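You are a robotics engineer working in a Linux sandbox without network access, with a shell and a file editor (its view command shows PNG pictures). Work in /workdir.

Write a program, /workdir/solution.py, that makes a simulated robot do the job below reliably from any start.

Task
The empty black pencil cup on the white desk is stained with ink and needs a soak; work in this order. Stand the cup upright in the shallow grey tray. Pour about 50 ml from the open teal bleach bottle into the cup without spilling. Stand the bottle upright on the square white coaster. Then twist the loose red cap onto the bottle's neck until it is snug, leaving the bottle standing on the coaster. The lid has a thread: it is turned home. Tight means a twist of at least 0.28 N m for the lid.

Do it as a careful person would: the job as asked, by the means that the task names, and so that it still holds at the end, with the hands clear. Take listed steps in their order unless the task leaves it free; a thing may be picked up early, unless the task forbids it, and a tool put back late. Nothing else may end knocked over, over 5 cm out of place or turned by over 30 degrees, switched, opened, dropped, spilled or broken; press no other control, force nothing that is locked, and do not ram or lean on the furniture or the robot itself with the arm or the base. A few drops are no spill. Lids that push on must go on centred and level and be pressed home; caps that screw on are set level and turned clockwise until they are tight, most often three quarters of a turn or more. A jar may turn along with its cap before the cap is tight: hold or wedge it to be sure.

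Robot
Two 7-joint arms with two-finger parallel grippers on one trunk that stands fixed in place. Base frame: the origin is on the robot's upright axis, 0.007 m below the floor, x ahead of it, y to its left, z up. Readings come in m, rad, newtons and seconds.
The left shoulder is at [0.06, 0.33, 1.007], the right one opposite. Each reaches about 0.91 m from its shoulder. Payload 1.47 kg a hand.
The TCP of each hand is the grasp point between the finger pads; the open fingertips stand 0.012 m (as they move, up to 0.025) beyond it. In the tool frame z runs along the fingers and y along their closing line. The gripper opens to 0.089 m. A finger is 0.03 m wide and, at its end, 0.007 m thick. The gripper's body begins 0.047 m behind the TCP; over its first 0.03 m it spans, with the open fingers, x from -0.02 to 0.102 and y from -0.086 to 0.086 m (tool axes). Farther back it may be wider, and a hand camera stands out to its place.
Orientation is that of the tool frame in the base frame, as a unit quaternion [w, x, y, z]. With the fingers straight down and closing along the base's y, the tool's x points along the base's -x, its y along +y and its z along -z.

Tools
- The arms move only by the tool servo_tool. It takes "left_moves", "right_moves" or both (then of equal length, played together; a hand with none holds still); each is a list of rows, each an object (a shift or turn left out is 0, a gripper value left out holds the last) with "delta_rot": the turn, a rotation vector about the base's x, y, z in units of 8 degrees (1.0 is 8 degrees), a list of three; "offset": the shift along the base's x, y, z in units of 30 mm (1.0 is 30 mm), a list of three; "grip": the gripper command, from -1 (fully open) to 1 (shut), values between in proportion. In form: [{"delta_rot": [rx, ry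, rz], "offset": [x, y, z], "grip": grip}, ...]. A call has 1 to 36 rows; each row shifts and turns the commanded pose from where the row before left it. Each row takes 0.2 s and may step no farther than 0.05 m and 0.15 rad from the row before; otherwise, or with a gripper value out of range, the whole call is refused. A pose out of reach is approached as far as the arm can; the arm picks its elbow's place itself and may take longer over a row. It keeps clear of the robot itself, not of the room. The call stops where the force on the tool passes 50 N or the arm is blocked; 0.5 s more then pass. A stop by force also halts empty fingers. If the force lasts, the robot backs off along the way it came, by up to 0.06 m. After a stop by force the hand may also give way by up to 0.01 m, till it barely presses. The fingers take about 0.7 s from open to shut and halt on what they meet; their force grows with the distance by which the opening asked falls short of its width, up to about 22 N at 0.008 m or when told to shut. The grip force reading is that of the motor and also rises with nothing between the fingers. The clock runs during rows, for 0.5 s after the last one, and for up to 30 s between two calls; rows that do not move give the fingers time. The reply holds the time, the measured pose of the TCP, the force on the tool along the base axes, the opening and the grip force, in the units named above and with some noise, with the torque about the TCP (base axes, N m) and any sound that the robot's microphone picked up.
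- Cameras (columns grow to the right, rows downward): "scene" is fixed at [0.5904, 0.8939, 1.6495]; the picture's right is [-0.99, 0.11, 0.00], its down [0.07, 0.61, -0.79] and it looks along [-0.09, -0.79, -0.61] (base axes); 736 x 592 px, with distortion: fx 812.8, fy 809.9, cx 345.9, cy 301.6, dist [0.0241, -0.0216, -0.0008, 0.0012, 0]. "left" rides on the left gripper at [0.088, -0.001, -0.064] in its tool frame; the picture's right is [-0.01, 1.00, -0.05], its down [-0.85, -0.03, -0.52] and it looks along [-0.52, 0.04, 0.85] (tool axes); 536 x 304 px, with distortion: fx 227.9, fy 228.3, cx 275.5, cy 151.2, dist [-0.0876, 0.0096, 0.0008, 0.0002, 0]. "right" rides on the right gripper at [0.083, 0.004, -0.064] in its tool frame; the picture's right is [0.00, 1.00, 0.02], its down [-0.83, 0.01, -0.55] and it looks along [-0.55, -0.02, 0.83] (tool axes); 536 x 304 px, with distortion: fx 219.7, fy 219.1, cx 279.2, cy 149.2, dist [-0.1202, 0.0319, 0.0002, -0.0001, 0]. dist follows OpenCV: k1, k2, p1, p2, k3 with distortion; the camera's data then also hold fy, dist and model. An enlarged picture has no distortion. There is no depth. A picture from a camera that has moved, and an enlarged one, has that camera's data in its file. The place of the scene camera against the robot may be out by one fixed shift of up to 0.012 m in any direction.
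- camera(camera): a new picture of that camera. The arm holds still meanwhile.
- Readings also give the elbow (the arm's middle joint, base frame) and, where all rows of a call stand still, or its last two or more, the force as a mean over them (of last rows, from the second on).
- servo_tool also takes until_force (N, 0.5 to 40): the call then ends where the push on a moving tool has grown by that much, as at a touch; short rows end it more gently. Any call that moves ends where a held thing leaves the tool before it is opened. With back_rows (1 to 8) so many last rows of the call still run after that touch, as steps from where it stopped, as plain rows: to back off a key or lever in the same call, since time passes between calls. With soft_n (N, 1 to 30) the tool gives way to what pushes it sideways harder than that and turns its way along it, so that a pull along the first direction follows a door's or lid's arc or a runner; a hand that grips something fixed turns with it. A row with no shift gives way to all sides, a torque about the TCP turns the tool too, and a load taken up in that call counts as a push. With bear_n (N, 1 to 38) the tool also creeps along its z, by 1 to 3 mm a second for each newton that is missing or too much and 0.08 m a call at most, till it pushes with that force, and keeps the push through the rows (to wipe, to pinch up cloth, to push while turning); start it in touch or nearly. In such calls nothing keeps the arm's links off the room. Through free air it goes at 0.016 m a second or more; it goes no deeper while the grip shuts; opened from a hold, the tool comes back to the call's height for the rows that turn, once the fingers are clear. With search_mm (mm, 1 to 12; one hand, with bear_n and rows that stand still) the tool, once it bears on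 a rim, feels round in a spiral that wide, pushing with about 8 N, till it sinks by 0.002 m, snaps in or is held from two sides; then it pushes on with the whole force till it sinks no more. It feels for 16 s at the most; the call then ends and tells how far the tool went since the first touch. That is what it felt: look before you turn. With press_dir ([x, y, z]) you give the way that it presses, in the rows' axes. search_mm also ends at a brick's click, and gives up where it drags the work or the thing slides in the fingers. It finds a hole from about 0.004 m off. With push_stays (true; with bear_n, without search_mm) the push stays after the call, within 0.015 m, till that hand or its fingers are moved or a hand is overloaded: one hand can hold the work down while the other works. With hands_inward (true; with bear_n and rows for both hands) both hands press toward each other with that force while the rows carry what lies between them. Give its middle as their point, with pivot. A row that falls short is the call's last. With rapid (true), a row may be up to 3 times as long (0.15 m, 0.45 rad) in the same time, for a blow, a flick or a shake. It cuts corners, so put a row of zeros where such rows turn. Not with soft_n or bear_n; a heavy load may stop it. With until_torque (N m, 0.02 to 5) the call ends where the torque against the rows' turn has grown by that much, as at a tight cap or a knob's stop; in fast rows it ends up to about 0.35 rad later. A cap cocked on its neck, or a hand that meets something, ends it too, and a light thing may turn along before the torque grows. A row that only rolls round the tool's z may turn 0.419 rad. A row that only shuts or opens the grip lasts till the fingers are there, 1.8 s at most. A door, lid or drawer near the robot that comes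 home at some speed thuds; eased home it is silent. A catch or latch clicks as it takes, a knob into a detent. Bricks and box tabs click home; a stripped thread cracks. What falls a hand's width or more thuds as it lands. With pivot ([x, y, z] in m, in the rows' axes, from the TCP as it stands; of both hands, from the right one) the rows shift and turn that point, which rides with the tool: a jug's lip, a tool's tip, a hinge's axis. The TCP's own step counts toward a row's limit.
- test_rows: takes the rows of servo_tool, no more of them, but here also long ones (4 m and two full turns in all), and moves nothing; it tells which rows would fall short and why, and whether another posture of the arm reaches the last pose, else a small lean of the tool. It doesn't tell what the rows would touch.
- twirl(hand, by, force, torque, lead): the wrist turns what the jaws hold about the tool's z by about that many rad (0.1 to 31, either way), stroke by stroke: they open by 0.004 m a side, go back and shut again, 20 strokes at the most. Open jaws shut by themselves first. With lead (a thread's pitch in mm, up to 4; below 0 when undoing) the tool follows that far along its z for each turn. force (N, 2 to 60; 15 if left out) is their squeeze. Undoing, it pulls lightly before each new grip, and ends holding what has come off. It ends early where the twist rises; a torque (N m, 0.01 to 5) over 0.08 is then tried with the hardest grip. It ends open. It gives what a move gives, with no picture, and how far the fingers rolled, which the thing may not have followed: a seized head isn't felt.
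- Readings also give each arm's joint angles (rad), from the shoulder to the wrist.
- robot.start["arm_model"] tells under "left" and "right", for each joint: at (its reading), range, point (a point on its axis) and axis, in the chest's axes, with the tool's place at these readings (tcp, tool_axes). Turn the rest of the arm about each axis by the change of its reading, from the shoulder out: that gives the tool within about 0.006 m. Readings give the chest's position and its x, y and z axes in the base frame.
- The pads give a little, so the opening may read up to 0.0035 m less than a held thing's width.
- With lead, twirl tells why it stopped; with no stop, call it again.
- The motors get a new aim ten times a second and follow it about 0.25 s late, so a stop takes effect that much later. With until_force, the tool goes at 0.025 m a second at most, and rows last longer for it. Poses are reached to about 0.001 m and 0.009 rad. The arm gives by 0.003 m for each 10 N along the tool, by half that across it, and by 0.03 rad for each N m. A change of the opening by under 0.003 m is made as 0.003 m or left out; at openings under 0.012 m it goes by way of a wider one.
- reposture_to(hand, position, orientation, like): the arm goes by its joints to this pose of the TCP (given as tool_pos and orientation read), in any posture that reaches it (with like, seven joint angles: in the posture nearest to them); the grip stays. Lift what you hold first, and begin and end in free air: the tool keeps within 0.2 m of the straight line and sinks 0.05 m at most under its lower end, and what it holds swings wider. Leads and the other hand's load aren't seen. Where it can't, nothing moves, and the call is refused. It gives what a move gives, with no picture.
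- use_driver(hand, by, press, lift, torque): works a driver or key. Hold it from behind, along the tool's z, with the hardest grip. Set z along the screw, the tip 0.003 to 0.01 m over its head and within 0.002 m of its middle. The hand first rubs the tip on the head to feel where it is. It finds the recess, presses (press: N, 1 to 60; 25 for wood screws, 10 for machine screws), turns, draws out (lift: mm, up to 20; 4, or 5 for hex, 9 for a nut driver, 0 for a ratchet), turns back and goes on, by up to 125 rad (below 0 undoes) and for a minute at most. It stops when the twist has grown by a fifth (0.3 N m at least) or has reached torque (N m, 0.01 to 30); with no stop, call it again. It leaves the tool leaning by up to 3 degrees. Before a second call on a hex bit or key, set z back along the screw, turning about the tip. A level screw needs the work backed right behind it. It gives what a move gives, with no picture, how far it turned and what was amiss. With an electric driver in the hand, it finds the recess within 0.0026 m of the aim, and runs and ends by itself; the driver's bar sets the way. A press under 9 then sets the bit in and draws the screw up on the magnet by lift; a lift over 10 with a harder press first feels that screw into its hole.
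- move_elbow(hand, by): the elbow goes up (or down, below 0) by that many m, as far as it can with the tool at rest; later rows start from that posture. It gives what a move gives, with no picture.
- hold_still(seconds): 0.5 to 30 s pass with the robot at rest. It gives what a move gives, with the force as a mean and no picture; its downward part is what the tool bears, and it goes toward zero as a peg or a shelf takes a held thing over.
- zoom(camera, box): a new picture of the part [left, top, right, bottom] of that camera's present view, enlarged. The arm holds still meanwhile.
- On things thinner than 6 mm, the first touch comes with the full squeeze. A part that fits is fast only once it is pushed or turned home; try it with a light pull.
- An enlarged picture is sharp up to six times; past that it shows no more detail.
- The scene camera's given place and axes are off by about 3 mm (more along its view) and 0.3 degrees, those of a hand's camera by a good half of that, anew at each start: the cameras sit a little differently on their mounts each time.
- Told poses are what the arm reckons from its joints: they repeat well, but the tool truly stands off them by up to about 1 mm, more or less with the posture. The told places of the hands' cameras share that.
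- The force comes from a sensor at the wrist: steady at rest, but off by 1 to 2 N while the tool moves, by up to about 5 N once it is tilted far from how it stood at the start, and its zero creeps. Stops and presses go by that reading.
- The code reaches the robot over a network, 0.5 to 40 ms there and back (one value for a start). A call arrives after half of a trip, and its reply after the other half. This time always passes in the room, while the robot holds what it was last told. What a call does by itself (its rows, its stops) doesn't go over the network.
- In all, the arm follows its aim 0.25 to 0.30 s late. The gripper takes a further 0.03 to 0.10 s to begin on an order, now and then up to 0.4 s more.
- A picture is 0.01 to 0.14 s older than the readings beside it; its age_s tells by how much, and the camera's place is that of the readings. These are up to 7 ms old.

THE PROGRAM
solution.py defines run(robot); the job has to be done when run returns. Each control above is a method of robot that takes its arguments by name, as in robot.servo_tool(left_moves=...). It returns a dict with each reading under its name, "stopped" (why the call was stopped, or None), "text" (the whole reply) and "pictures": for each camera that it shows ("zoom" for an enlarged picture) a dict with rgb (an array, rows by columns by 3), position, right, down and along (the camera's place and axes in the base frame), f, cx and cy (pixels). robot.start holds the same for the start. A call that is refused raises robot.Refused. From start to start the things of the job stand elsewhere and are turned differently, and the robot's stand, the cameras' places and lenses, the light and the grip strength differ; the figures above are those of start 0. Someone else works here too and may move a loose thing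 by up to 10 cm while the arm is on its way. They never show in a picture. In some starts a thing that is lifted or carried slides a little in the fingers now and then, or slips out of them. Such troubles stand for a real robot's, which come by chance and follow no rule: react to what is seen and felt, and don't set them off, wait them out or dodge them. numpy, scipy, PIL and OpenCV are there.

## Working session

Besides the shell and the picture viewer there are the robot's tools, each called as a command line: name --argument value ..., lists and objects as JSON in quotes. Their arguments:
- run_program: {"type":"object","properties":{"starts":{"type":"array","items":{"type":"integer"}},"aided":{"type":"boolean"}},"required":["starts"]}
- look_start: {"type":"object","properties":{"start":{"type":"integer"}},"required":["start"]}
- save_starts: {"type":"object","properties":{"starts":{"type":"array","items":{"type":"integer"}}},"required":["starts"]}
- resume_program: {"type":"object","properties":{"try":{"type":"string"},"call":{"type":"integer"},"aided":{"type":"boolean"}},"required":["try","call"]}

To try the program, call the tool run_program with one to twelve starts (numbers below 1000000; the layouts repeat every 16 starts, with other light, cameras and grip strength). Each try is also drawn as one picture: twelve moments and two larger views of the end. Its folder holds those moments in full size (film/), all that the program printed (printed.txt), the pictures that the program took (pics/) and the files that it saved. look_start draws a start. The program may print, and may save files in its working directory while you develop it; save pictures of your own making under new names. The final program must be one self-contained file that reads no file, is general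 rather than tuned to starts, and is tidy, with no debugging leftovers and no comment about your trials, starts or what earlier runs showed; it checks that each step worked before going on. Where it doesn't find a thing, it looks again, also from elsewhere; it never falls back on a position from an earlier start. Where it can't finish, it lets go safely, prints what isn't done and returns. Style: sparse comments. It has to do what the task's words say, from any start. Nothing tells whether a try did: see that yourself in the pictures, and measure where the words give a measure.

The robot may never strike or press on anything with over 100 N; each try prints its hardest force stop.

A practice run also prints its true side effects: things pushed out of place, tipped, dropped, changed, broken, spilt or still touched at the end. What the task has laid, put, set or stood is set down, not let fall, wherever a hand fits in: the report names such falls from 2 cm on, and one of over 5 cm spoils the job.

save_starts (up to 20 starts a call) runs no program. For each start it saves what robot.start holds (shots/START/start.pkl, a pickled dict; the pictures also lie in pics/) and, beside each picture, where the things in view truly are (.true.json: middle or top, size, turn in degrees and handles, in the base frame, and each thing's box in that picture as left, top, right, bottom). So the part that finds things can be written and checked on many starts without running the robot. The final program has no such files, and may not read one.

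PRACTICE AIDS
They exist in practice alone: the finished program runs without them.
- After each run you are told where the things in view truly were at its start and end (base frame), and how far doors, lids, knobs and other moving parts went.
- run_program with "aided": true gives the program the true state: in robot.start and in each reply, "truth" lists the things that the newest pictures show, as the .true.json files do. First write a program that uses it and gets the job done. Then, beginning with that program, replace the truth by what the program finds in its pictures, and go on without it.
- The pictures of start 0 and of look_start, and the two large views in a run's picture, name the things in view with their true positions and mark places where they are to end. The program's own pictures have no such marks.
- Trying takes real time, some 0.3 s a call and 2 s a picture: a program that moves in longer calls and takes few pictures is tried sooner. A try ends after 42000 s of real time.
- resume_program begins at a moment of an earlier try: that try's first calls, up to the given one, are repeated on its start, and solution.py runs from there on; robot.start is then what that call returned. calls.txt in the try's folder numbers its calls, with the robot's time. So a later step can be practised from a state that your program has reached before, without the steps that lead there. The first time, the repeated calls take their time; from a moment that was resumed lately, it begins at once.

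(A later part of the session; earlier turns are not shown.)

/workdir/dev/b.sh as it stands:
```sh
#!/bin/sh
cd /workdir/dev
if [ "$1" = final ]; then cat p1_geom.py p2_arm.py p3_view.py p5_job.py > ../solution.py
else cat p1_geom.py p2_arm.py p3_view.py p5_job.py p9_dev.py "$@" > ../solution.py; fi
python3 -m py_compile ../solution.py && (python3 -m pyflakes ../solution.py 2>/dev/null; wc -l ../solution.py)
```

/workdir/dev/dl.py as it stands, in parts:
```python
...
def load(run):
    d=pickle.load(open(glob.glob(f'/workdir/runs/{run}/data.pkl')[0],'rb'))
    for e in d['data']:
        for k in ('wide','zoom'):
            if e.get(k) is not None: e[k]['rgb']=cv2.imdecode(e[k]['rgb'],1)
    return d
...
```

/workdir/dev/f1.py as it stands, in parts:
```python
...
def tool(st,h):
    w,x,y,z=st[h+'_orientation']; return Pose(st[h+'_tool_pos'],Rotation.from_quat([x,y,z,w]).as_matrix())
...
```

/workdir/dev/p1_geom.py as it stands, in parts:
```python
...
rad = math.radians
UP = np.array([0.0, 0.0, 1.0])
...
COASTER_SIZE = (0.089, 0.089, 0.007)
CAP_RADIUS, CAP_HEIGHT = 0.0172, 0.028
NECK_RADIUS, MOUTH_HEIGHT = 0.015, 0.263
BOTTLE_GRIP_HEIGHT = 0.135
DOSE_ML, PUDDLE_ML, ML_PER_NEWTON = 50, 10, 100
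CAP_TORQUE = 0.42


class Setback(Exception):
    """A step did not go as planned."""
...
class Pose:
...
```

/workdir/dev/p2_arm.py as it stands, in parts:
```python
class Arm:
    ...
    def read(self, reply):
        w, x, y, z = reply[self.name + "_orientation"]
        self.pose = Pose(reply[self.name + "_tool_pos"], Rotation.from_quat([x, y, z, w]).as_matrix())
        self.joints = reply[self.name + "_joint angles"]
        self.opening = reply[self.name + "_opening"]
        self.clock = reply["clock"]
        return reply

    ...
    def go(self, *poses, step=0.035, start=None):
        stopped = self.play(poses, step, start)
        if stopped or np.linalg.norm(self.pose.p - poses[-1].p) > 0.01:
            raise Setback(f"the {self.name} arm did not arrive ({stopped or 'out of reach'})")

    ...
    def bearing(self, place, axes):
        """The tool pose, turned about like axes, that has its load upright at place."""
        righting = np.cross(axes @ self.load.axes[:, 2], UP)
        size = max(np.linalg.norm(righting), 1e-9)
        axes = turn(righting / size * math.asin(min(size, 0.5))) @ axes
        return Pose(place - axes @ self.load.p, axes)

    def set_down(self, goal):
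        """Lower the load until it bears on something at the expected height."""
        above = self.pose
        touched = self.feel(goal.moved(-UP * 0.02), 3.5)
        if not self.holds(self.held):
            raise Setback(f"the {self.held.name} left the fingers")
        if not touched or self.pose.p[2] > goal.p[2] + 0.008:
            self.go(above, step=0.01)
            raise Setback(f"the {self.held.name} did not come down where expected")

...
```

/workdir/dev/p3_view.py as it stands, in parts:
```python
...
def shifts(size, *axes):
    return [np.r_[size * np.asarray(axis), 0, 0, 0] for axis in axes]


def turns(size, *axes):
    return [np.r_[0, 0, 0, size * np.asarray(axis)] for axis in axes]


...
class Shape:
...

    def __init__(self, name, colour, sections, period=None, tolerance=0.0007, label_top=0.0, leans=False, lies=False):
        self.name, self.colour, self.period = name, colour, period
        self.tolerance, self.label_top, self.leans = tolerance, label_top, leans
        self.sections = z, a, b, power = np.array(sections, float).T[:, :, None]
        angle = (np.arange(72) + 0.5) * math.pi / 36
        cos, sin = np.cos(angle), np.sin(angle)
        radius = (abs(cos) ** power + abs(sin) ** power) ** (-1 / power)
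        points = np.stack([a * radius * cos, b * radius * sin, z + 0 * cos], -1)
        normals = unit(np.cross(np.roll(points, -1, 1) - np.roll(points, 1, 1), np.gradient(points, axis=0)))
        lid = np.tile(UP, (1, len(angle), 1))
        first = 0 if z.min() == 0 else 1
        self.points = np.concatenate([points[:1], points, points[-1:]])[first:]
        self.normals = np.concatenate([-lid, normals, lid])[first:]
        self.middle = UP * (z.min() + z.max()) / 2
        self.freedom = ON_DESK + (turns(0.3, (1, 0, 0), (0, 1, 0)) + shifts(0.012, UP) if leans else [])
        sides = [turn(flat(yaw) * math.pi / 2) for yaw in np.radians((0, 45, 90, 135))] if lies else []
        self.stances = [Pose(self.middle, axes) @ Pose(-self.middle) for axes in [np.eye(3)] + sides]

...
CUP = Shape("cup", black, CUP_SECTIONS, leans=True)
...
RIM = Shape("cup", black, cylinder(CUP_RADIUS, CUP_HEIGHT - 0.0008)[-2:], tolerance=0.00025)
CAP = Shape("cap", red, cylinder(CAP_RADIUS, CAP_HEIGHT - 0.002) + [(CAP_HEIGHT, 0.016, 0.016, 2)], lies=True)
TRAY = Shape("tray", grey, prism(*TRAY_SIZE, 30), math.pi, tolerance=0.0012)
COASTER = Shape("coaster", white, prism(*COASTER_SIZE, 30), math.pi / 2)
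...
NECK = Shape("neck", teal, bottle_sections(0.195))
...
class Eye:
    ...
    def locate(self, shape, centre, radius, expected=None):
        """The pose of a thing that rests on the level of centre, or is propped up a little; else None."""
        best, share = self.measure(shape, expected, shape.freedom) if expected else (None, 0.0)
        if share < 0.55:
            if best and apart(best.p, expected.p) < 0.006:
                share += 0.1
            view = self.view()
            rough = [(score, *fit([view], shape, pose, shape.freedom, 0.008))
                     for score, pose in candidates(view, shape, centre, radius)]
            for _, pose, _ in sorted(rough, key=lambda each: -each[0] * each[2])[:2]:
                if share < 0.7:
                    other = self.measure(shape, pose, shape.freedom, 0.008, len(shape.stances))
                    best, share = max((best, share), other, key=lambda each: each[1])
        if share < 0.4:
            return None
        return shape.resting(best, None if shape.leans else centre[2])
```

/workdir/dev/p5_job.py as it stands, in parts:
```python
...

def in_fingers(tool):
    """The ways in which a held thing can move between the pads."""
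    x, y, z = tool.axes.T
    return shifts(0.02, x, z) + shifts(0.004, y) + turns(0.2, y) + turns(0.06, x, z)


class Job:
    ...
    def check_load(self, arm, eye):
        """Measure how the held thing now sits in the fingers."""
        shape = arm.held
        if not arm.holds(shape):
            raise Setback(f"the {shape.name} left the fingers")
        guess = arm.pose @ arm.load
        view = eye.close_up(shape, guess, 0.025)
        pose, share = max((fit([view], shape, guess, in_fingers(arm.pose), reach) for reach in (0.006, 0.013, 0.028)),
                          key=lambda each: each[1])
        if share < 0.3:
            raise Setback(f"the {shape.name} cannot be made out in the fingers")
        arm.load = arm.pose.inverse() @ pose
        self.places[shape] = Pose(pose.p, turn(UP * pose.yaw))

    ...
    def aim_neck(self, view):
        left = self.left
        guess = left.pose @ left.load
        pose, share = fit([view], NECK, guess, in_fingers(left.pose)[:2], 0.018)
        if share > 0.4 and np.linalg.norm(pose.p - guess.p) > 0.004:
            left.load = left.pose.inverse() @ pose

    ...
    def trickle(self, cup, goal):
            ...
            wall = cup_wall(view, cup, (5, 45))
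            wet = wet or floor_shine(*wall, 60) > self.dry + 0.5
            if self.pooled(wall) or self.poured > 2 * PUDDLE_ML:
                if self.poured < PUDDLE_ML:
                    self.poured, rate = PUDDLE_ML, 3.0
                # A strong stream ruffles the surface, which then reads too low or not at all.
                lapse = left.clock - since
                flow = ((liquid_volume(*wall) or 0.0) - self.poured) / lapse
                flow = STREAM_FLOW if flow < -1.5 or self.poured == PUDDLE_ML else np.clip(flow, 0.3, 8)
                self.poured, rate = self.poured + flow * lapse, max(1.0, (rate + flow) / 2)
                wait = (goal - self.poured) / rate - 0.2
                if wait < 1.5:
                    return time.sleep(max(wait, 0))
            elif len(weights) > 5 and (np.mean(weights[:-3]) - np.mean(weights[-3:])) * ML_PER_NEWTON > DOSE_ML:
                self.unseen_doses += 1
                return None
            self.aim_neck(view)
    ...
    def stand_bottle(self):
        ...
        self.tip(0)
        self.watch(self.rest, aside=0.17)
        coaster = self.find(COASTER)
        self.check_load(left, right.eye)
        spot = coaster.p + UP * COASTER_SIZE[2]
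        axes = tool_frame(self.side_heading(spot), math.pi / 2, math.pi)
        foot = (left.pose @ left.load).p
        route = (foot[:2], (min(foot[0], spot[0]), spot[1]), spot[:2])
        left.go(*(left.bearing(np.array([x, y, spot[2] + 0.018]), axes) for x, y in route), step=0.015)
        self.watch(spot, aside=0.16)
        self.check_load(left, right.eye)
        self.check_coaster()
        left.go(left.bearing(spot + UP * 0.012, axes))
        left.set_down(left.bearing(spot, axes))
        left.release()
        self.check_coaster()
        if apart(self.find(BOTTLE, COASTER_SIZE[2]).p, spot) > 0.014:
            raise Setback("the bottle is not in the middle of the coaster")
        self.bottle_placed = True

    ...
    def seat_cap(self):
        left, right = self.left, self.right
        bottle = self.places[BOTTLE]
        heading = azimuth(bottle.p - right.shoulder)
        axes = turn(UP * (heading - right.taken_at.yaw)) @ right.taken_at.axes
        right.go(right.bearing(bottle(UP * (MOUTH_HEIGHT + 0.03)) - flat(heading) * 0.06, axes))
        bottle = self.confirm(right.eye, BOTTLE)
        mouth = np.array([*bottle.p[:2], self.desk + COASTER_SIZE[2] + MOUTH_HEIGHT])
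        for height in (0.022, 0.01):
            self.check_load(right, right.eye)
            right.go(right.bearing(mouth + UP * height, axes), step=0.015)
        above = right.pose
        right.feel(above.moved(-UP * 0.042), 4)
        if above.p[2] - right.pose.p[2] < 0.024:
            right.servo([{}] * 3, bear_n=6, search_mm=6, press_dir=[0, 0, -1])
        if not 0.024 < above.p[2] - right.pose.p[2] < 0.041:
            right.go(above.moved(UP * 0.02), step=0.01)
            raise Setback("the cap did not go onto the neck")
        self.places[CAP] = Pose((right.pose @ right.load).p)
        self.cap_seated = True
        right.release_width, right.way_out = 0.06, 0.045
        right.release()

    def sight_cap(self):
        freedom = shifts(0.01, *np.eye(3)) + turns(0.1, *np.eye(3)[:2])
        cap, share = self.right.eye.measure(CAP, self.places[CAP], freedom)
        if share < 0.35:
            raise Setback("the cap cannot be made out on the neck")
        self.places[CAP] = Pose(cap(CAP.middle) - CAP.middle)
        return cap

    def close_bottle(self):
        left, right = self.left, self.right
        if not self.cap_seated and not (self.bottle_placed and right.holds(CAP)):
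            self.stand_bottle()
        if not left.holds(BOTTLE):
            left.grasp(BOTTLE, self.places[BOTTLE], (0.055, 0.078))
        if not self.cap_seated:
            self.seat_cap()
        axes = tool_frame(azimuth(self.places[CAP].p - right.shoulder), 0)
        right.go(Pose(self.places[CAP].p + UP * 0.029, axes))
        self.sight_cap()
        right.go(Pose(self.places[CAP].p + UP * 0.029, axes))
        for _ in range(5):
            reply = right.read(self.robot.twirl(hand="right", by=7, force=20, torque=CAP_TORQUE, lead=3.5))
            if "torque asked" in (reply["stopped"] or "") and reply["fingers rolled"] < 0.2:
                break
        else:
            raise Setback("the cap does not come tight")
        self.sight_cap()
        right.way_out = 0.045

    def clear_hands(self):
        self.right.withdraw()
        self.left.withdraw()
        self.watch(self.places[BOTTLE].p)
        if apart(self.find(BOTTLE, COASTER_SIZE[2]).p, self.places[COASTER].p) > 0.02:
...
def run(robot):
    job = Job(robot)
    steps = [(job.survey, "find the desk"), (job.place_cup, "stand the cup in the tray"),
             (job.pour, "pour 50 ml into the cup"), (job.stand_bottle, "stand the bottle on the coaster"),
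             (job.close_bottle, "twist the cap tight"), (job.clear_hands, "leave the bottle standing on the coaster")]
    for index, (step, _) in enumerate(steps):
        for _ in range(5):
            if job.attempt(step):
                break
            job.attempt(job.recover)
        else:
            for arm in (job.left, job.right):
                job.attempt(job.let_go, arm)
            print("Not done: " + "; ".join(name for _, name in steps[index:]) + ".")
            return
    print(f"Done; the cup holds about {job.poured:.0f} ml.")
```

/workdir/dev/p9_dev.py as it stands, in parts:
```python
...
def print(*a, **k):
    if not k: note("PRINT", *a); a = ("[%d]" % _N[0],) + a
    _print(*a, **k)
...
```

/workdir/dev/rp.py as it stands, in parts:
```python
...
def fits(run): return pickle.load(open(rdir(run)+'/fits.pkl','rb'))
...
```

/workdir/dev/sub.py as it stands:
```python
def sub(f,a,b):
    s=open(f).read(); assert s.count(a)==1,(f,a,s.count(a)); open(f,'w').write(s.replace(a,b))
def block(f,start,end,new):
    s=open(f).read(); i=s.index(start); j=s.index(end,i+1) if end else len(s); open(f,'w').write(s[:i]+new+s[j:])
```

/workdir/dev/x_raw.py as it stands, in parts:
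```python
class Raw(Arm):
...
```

```bash
cd /workdir/dev; python3 - <<'E'
import glob,re,os
for d in sorted(glob.glob('/workdir/runs/0[23]*_start*')):
    if not os.path.exists(d+'/log.txt'): continue
    L=open(d+'/log.txt').read().replace(',','').split('\n'); last=None;o=[]
    for i,l in enumerate(L):
        m=re.search(r'cap share \S+ \[ *(\S+) +(\S+) +(\S+) *\].*ERR \[ *(\S+) +(\S+) +(\S+) *\]',l)
        if m: last=[float(m.group(k))-float(m.group(k+3))/1e3 for k in (1,2,3)]
        m=re.search(r'right=1 \[ *(\S+) +(\S+) +(\S+) *\] open (0.03\d+) .*(take_cap|pick_cap)$',l)
        if m and last:
            p=[float(m.group(k)) for k in (1,2,3)]
            slip=any('left the tool' in x for x in L[i:i+7])
            o.append('%s [%s]%s'%(m.group(4),' '.join('%.0f'%((a-b)*1e3) for a,b in zip(p,last)),' SLIP' if slip else ''))
    if o: print(os.path.basename(d)[:3]+os.path.basename(d)[9:],*o,end='; ')
E
```

```text
0222 0.0351 [-7 -2 33]; 0225 0.0353 [-7 -2 33]; 0234 0.0352 [-8 -3 32]; 0237 0.0352 [-6 -1 31]; 0238 0.0356 [-7 1 33]; 0239 0.0356 [-7 -2 34]; 02610 0.0356 [-6 1 33]; 02611 0.0353 [-6 -2 36]; 02613 0.0348 [-7 -2 31]; 02614 0.0353 [-7 -4 33]; 02615 0.0351 [-8 -1 32]; 02616 0.0352 [-5 -2 33]; 02617 0.0352 [-7 2 33]; 02619 0.0351 [-7 -0 32]; 02622 0.0352 [-8 -2 33]; 02918 0.0352 [-7 -1 31]; 02920 0.0353 [-7 -5 32]; 02921 0.0353 [-8 1 32]; 02925 0.0357 [-7 -3 35]; 02927 0.0352 [-6 -1 34] SLIP 0.0352 [4 36 40]; 02928 0.0351 [-8 -1 31]; 02929 0.0355 [-6 -4 32]; 03120 0.0353 [-8 -3 32]; 03122 0.0352 [-8 -6 34]; 03127 0.0352 [-10 -3 32]; 03222 0.0352 [-3 -2 29] 0.0352 [11 3 11] 0.0352 [-9 -2 29]; 03327 0.0348 [-2 -0 29] 0.0348 [12 5 11] 0.0352 [-10 -2 30]; 03425 0.0353 [-9 -3 33]; 03521 0.0356 [-10 0 34]; 03524 0.0356 [-8 -3 33]; 03526 0.0353 [-9 -2 33]; 03530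 0.0353 [-8 -6 33]; 03531 0.0352 [-9 -3 33]; 03532 0.0352 [-8 -4 32] SLIP 0.0352 [-9 -5 33] SLIP 0.0357 [-9 -4 32] SLIP; 03533 0.0353 [-10 3 34]; 03535 0.0352 [-9 -3 35]; 03536 0.0352 [-10 -2 33]; 03539 0.0351 [-10 -2 35]; 
```

```bash
cd /workdir/dev; cat x_raw.py; cat > x_lift.py <<'E'
def run(robot):
    a = Raw(robot, "right")
    def show(r):
        t = [t for t in r.get("truth") or [] if t["name"] == "lid"]
        print(r["clock"], np.round(a.pose.p, 3), a.opening, r["right_grasp_force"], t and (np.round((t[0]["centre"] - a.pose.p) * 1e3), t[0].get("tilt")), r["stopped"])
    show(robot.start)
    for k in range(12):
        d = UP * 0.008 if k == 0 else -a.pose.axes[:, 2] * 0.0147
        r = a.read(robot.servo_tool(right_moves=[{"offset": (d / 0.03).tolist()}])); show(r)
        if a.opening < 0.02: break
E
cat p1_geom.py p2_arm.py x_raw.py x_lift.py > ../solution.py
```

```text
class Raw(Arm):
    def __init__(self, robot, name):
        self.robot, self.name = robot, name
        self.read(robot.hold_still(seconds=0.5))
    def jump(self, pose, like):
        x, y, z, w = Rotation.from_matrix(pose.axes).as_quat().tolist()
        print(self.read(self.robot.reposture_to(hand=self.name, position=pose.p.tolist(), orientation=[w, x, y, z], like=list(like)))["stopped"])
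```

resume_program --try "035_start32" --call 158 --aided true

```text
start 32: the program ran to its end; ended at 161 s after 3 calls; force stops 0; side effects: bleach bottle is still touched; picture: runs/036_start32/film.png
truly, at the start (base frame, m): pencil cup middle [0.822, 0.175, 0.804], turned -99.0 degrees; stone tray middle [0.621, 0.104, 0.767], turned -94.0 degrees; bleach bottle middle [0.615, -0.082, 0.888], turned -21.0 degrees; transfer coaster middle [0.593, -0.177, 0.76], turned -103.0 degrees
truly, at the end (base frame, m): pencil cup middle [0.622, 0.106, 0.808], turned -102.0 degrees; stone tray middle [0.621, 0.104, 0.767], turned -94.0 degrees; bleach bottle middle [0.613, -0.074, 0.913], turned -16.0 degrees; transfer coaster middle [0.593, -0.177, 0.76], turned -103.0 degrees; lid middle [0.803, -0.148, 0.771], turned -108.0 degrees; cd player stop button middle [0.74, -0.03, 0.86], slid to -0.0 (shut 0.0, open 0.003); cd player middle [0.813, 0.014, 0.813], turned -95.0 degrees; cd player lid middle [0.826, 0.013, 0.887], turned to -0.0 degrees (shut 0.0, open 85.0); cd player skip button middle [0.747, 0.053, 0.86], slid to -0.0 (shut 0.0, open 0.003); cd player play button middle [0.749, 0.079, 0.86], slid to -0.0 (shut 0.0, open 0.003); book middle [0.702, -0.383, 0.791], turned -102.0 degrees; book middle [0.689, -0.39, 0.775], turned -112.0 degrees; book middle [0.621, -0.085, 0.613], turned -95.0 degrees; cd player cord middle [0.939, -0.141, 0.583]; spiral notebook middle [0.674, -0.352, 0.656], turned -94.0 degrees; book middle [0.622, -0.371, 0.761], turned -104.0 degrees
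truly, parts that move: cd player stop button slides from 0 (shut) to 3 (open) mm: -0 at the start, -0 to -0 on the way, -0 at the end; cd player skip button slides from 0 (shut) to 3 (open) mm: -0 at the start, -0 to -0 on the way, -0 at the end; cd player lid turns from 0 (shut) to 85 (open) degrees: -0 at the start, -0 to -0 on the way, -0 at the end; cd player play button slides from 0 (shut) to 3 (open) mm: -0 at the start, -0 to -0 on the way, -0 at the end; desk lamp power switch turns from 0 (shut) to 50 (open) degrees: -0 at the start, -0 to -0 on the way, -0 at the end; desk drawer slides from 0 (shut) to 300 (open) mm: 0 at the start, 0 to 0 on the way, 0 at the end; soap dispenser pump slides from 0 (shut) to 13 (open) mm: -0 at the start, -0 to -0 on the way, -0 at the end
157.6 [ 0.795 -0.152  0.789] 0.0352 27.7 (array([  9.,   4., -18.]), 0) None
159.5 [ 0.795 -0.152  0.797] 0.0352 27.6 (array([  8.,   3., -19.]), 0) None
160.7 [ 0.789 -0.154  0.812] 0.0 5.0 (array([ 14.,   6., -41.]), 0) stopped in row 1 (right hand): the held thing left the tool; the commanded pose is now the measured one
```

```bash
cd /workdir/dev
python3 - <<'E'
from sub import *
s=open('p1_geom.py').read()
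if 'STREAM_FLOW' not in s:
    sub('p1_geom.py',"DOSE_ML, PUDDLE_ML, ML_PER_NEWTON = 50, 10, 100\n","DOSE_ML, PUDDLE_ML, ML_PER_NEWTON = 50, 10, 100\nSTREAM_FLOW = 3.5\n")
sub('p5_job.py','''def in_fingers(tool):
    """The ways in which a held thing can move between the pads."""
    x, y, z = tool.axes.T
    return shifts(0.02, x, z) + shifts(0.004, y) + turns(0.2, y) + turns(0.06, x, z)
''','''def in_fingers(tool, shape):
    """The ways in which a held thing can move between the pads; at the fingertips it can also rock."""
    x, y, z = tool.axes.T
    rocking = shifts(0.004, y) + turns(0.06, z) if shape in (CUP, CAP) else []
    return shifts(0.02, x, z) + turns(0.2, y) + turns(0.06, x) + rocking
''')
sub('p5_job.py',"in_fingers(arm.pose), reach)","in_fingers(arm.pose, shape), reach)")
sub('p5_job.py',"in_fingers(left.pose)[:2]","in_fingers(left.pose, NECK)[:2]")
sub('p5_job.py',"spot[2] + 0.018]","spot[2] + 0.02]")
sub('p5_job.py',"left.go(left.bearing(spot + UP * 0.012, axes))","left.go(left.bearing(spot + UP * 0.018, axes))")
sub('p2_arm.py',"goal.p[2] + 0.008","goal.p[2] + 0.012")
sub('p3_view.py',"tolerance=0.0007, label_top=0.0, leans=False, lies=False):","tolerance=0.0007, label_top=0.0, least_share=0.4,\n                 leans=False, lies=False):")
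sub('p3_view.py',"self.tolerance, self.label_top, self.leans = tolerance, label_top, leans","self.tolerance, self.label_top, self.least_share, self.leans = tolerance, label_top, least_share, leans")
sub('p3_view.py',"[(CAP_HEIGHT, 0.016, 0.016, 2)], lies=True)","[(CAP_HEIGHT, 0.016, 0.016, 2)],\n            least_share=0.68, lies=True)")
sub('p3_view.py',"                    best, share = max((best, share), other, key=lambda each: each[1])\n","                    if other[1] > max(share, shape.least_share):\n                        best, share = other\n")
E
./b.sh
python3 - <<'E'
import pickle,glob,os,numpy as np,math
for d in sorted(glob.glob('/workdir/runs/0[23][2359]_start*')):
    if not os.path.exists(d+'/fits.pkl'): continue
    F=pickle.load(open(d+'/fits.pkl','rb')); best={};co=None
    for f in F:
        if f['shape']=='COASTER' and f['where'].endswith('check_coaster') and co is None: co=f['guess'][0][2]
        if f['where'].endswith('sight_cap'):
            if f['n'] not in best or f['share']>best[f['n']]['share']: best[f['n']]=f
    if best and co: print(os.path.basename(d),*['z%.1f t%.1f s%.2f (true %s)'%((f['got'][0][2]+f['got'][1][2,2]*.014-co-.007)*1e3,math.degrees(math.acos(min(1,f['got'][1][2,2]))),f['share'],f['truth'] and f['truth']['tilt']) for f in best.values()])
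E
```

```text
1185 ../solution.py
022_start2 z255.7 t3.4 s0.93 (true 0) z253.2 t0.7 s0.88 (true 0)
022_start5 z256.9 t1.2 s0.89 (true 1) z255.6 t1.3 s0.91 (true 0)
023_start4 z256.4 t2.2 s0.97 (true 1) z254.3 t0.7 s0.90 (true 1)
023_start7 z256.7 t2.2 s1.00 (true 0) z254.7 t0.6 s0.98 (true 1)
023_start8 z255.8 t2.3 s0.85 (true 1) z252.8 t0.9 s0.65 (true 1)
023_start9 z254.6 t1.4 s0.98 (true 1) z252.0 t1.1 s0.88 (true 0)
029_start18 z257.0 t2.5 s0.91 (true 1) z254.0 t2.0 s0.76 (true 0)
029_start20 z255.0 t1.4 s0.87 (true 0) z253.2 t1.0 s0.86 (true 0)
029_start25 z253.4 t1.5 s0.87 (true 0) z251.7 t0.7 s0.80 (true 0)
029_start28 z257.3 t1.9 s0.94 (true 1) z255.3 t0.9 s0.79 (true 1)
029_start29 z257.0 t2.9 s0.99 (true 0) z253.8 t0.9 s0.76 (true 0)
032_start22 z253.3 t1.5 s0.99 (true 0) z251.7 t0.3 s0.83 (true 0)
033_start27 z256.5 t1.9 s0.96 (true 0) z254.3 t0.4 s0.89 (true 0)
035_start24 z256.6 t3.4 s0.95 (true 2) z254.0 t2.0 s0.79 (true 2)
035_start26 z254.7 t1.9 s0.97 (true 1) z253.4 t0.7 s0.78 (true 1)
035_start30 z254.5 t2.9 s0.97 (true 1) z253.3 t1.3 s0.72 (true 1)
035_start31 z255.0 t1.6 s0.93 (true 0) z252.3 t0.4 s0.84 (true 0)
035_start33 z253.7 t2.4 s0.96 (true 1) z252.0 t0.4 s0.79 (true 1)
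035_start35 z254.4 t2.6 s0.89 (true 2) z252.4 t1.2 s0.74 (true 1)
035_start36 z256.1 t2.1 s0.89 (true 0) z253.3 t0.6 s0.63 (true 0)
035_start39 z253.8 t1.6 s0.98 (true 1) z252.0 t0.7 s0.85 (true 0)
```

```bash
cd /workdir/dev; python3 - <<'E'
from sub import *
sub('p5_job.py','''        self.sight_cap()
        right.way_out = 0.045
''','''        right.way_out = 0.045
        cap = self.sight_cap()
        if cap.tilt > rad(5) or cap(CAP.middle)[2] > self.desk + COASTER_SIZE[2] + MOUTH_HEIGHT - 0.002:
            right.read(self.robot.twirl(hand="right", by=-3, force=20, torque=1.5 * CAP_TORQUE, lead=-3.5))
            raise Setback("the cap has jammed askew")
''')
sub('p5_job.py','''    print(f"Done; the cup holds about {job.poured:.0f} ml.")''','''    outcome = "Done" if job.poured < 1.3 * DOSE_ML else "Not done as asked, too much was poured"
    print(f"{outcome}: the cup holds about {job.poured:.0f} ml.")''')
sub('p5_job.py','''        right.go(Pose(self.places[CAP].p + UP * 0.029, axes))
        self.sight_cap()
''','''        right.way_out = 0.045
        right.go(Pose(self.places[CAP].p + UP * 0.029, axes))
        self.sight_cap()
''')
sub('p5_job.py','''        right.way_out = 0.045
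        cap = self.sight_cap()
''','''        cap = self.sight_cap()
''')
sub('p5_job.py',"right.release_width, right.way_out = 0.06, 0.045","right.release_width = 0.06")
E
./b.sh
```

```text
1189 ../solution.py
```

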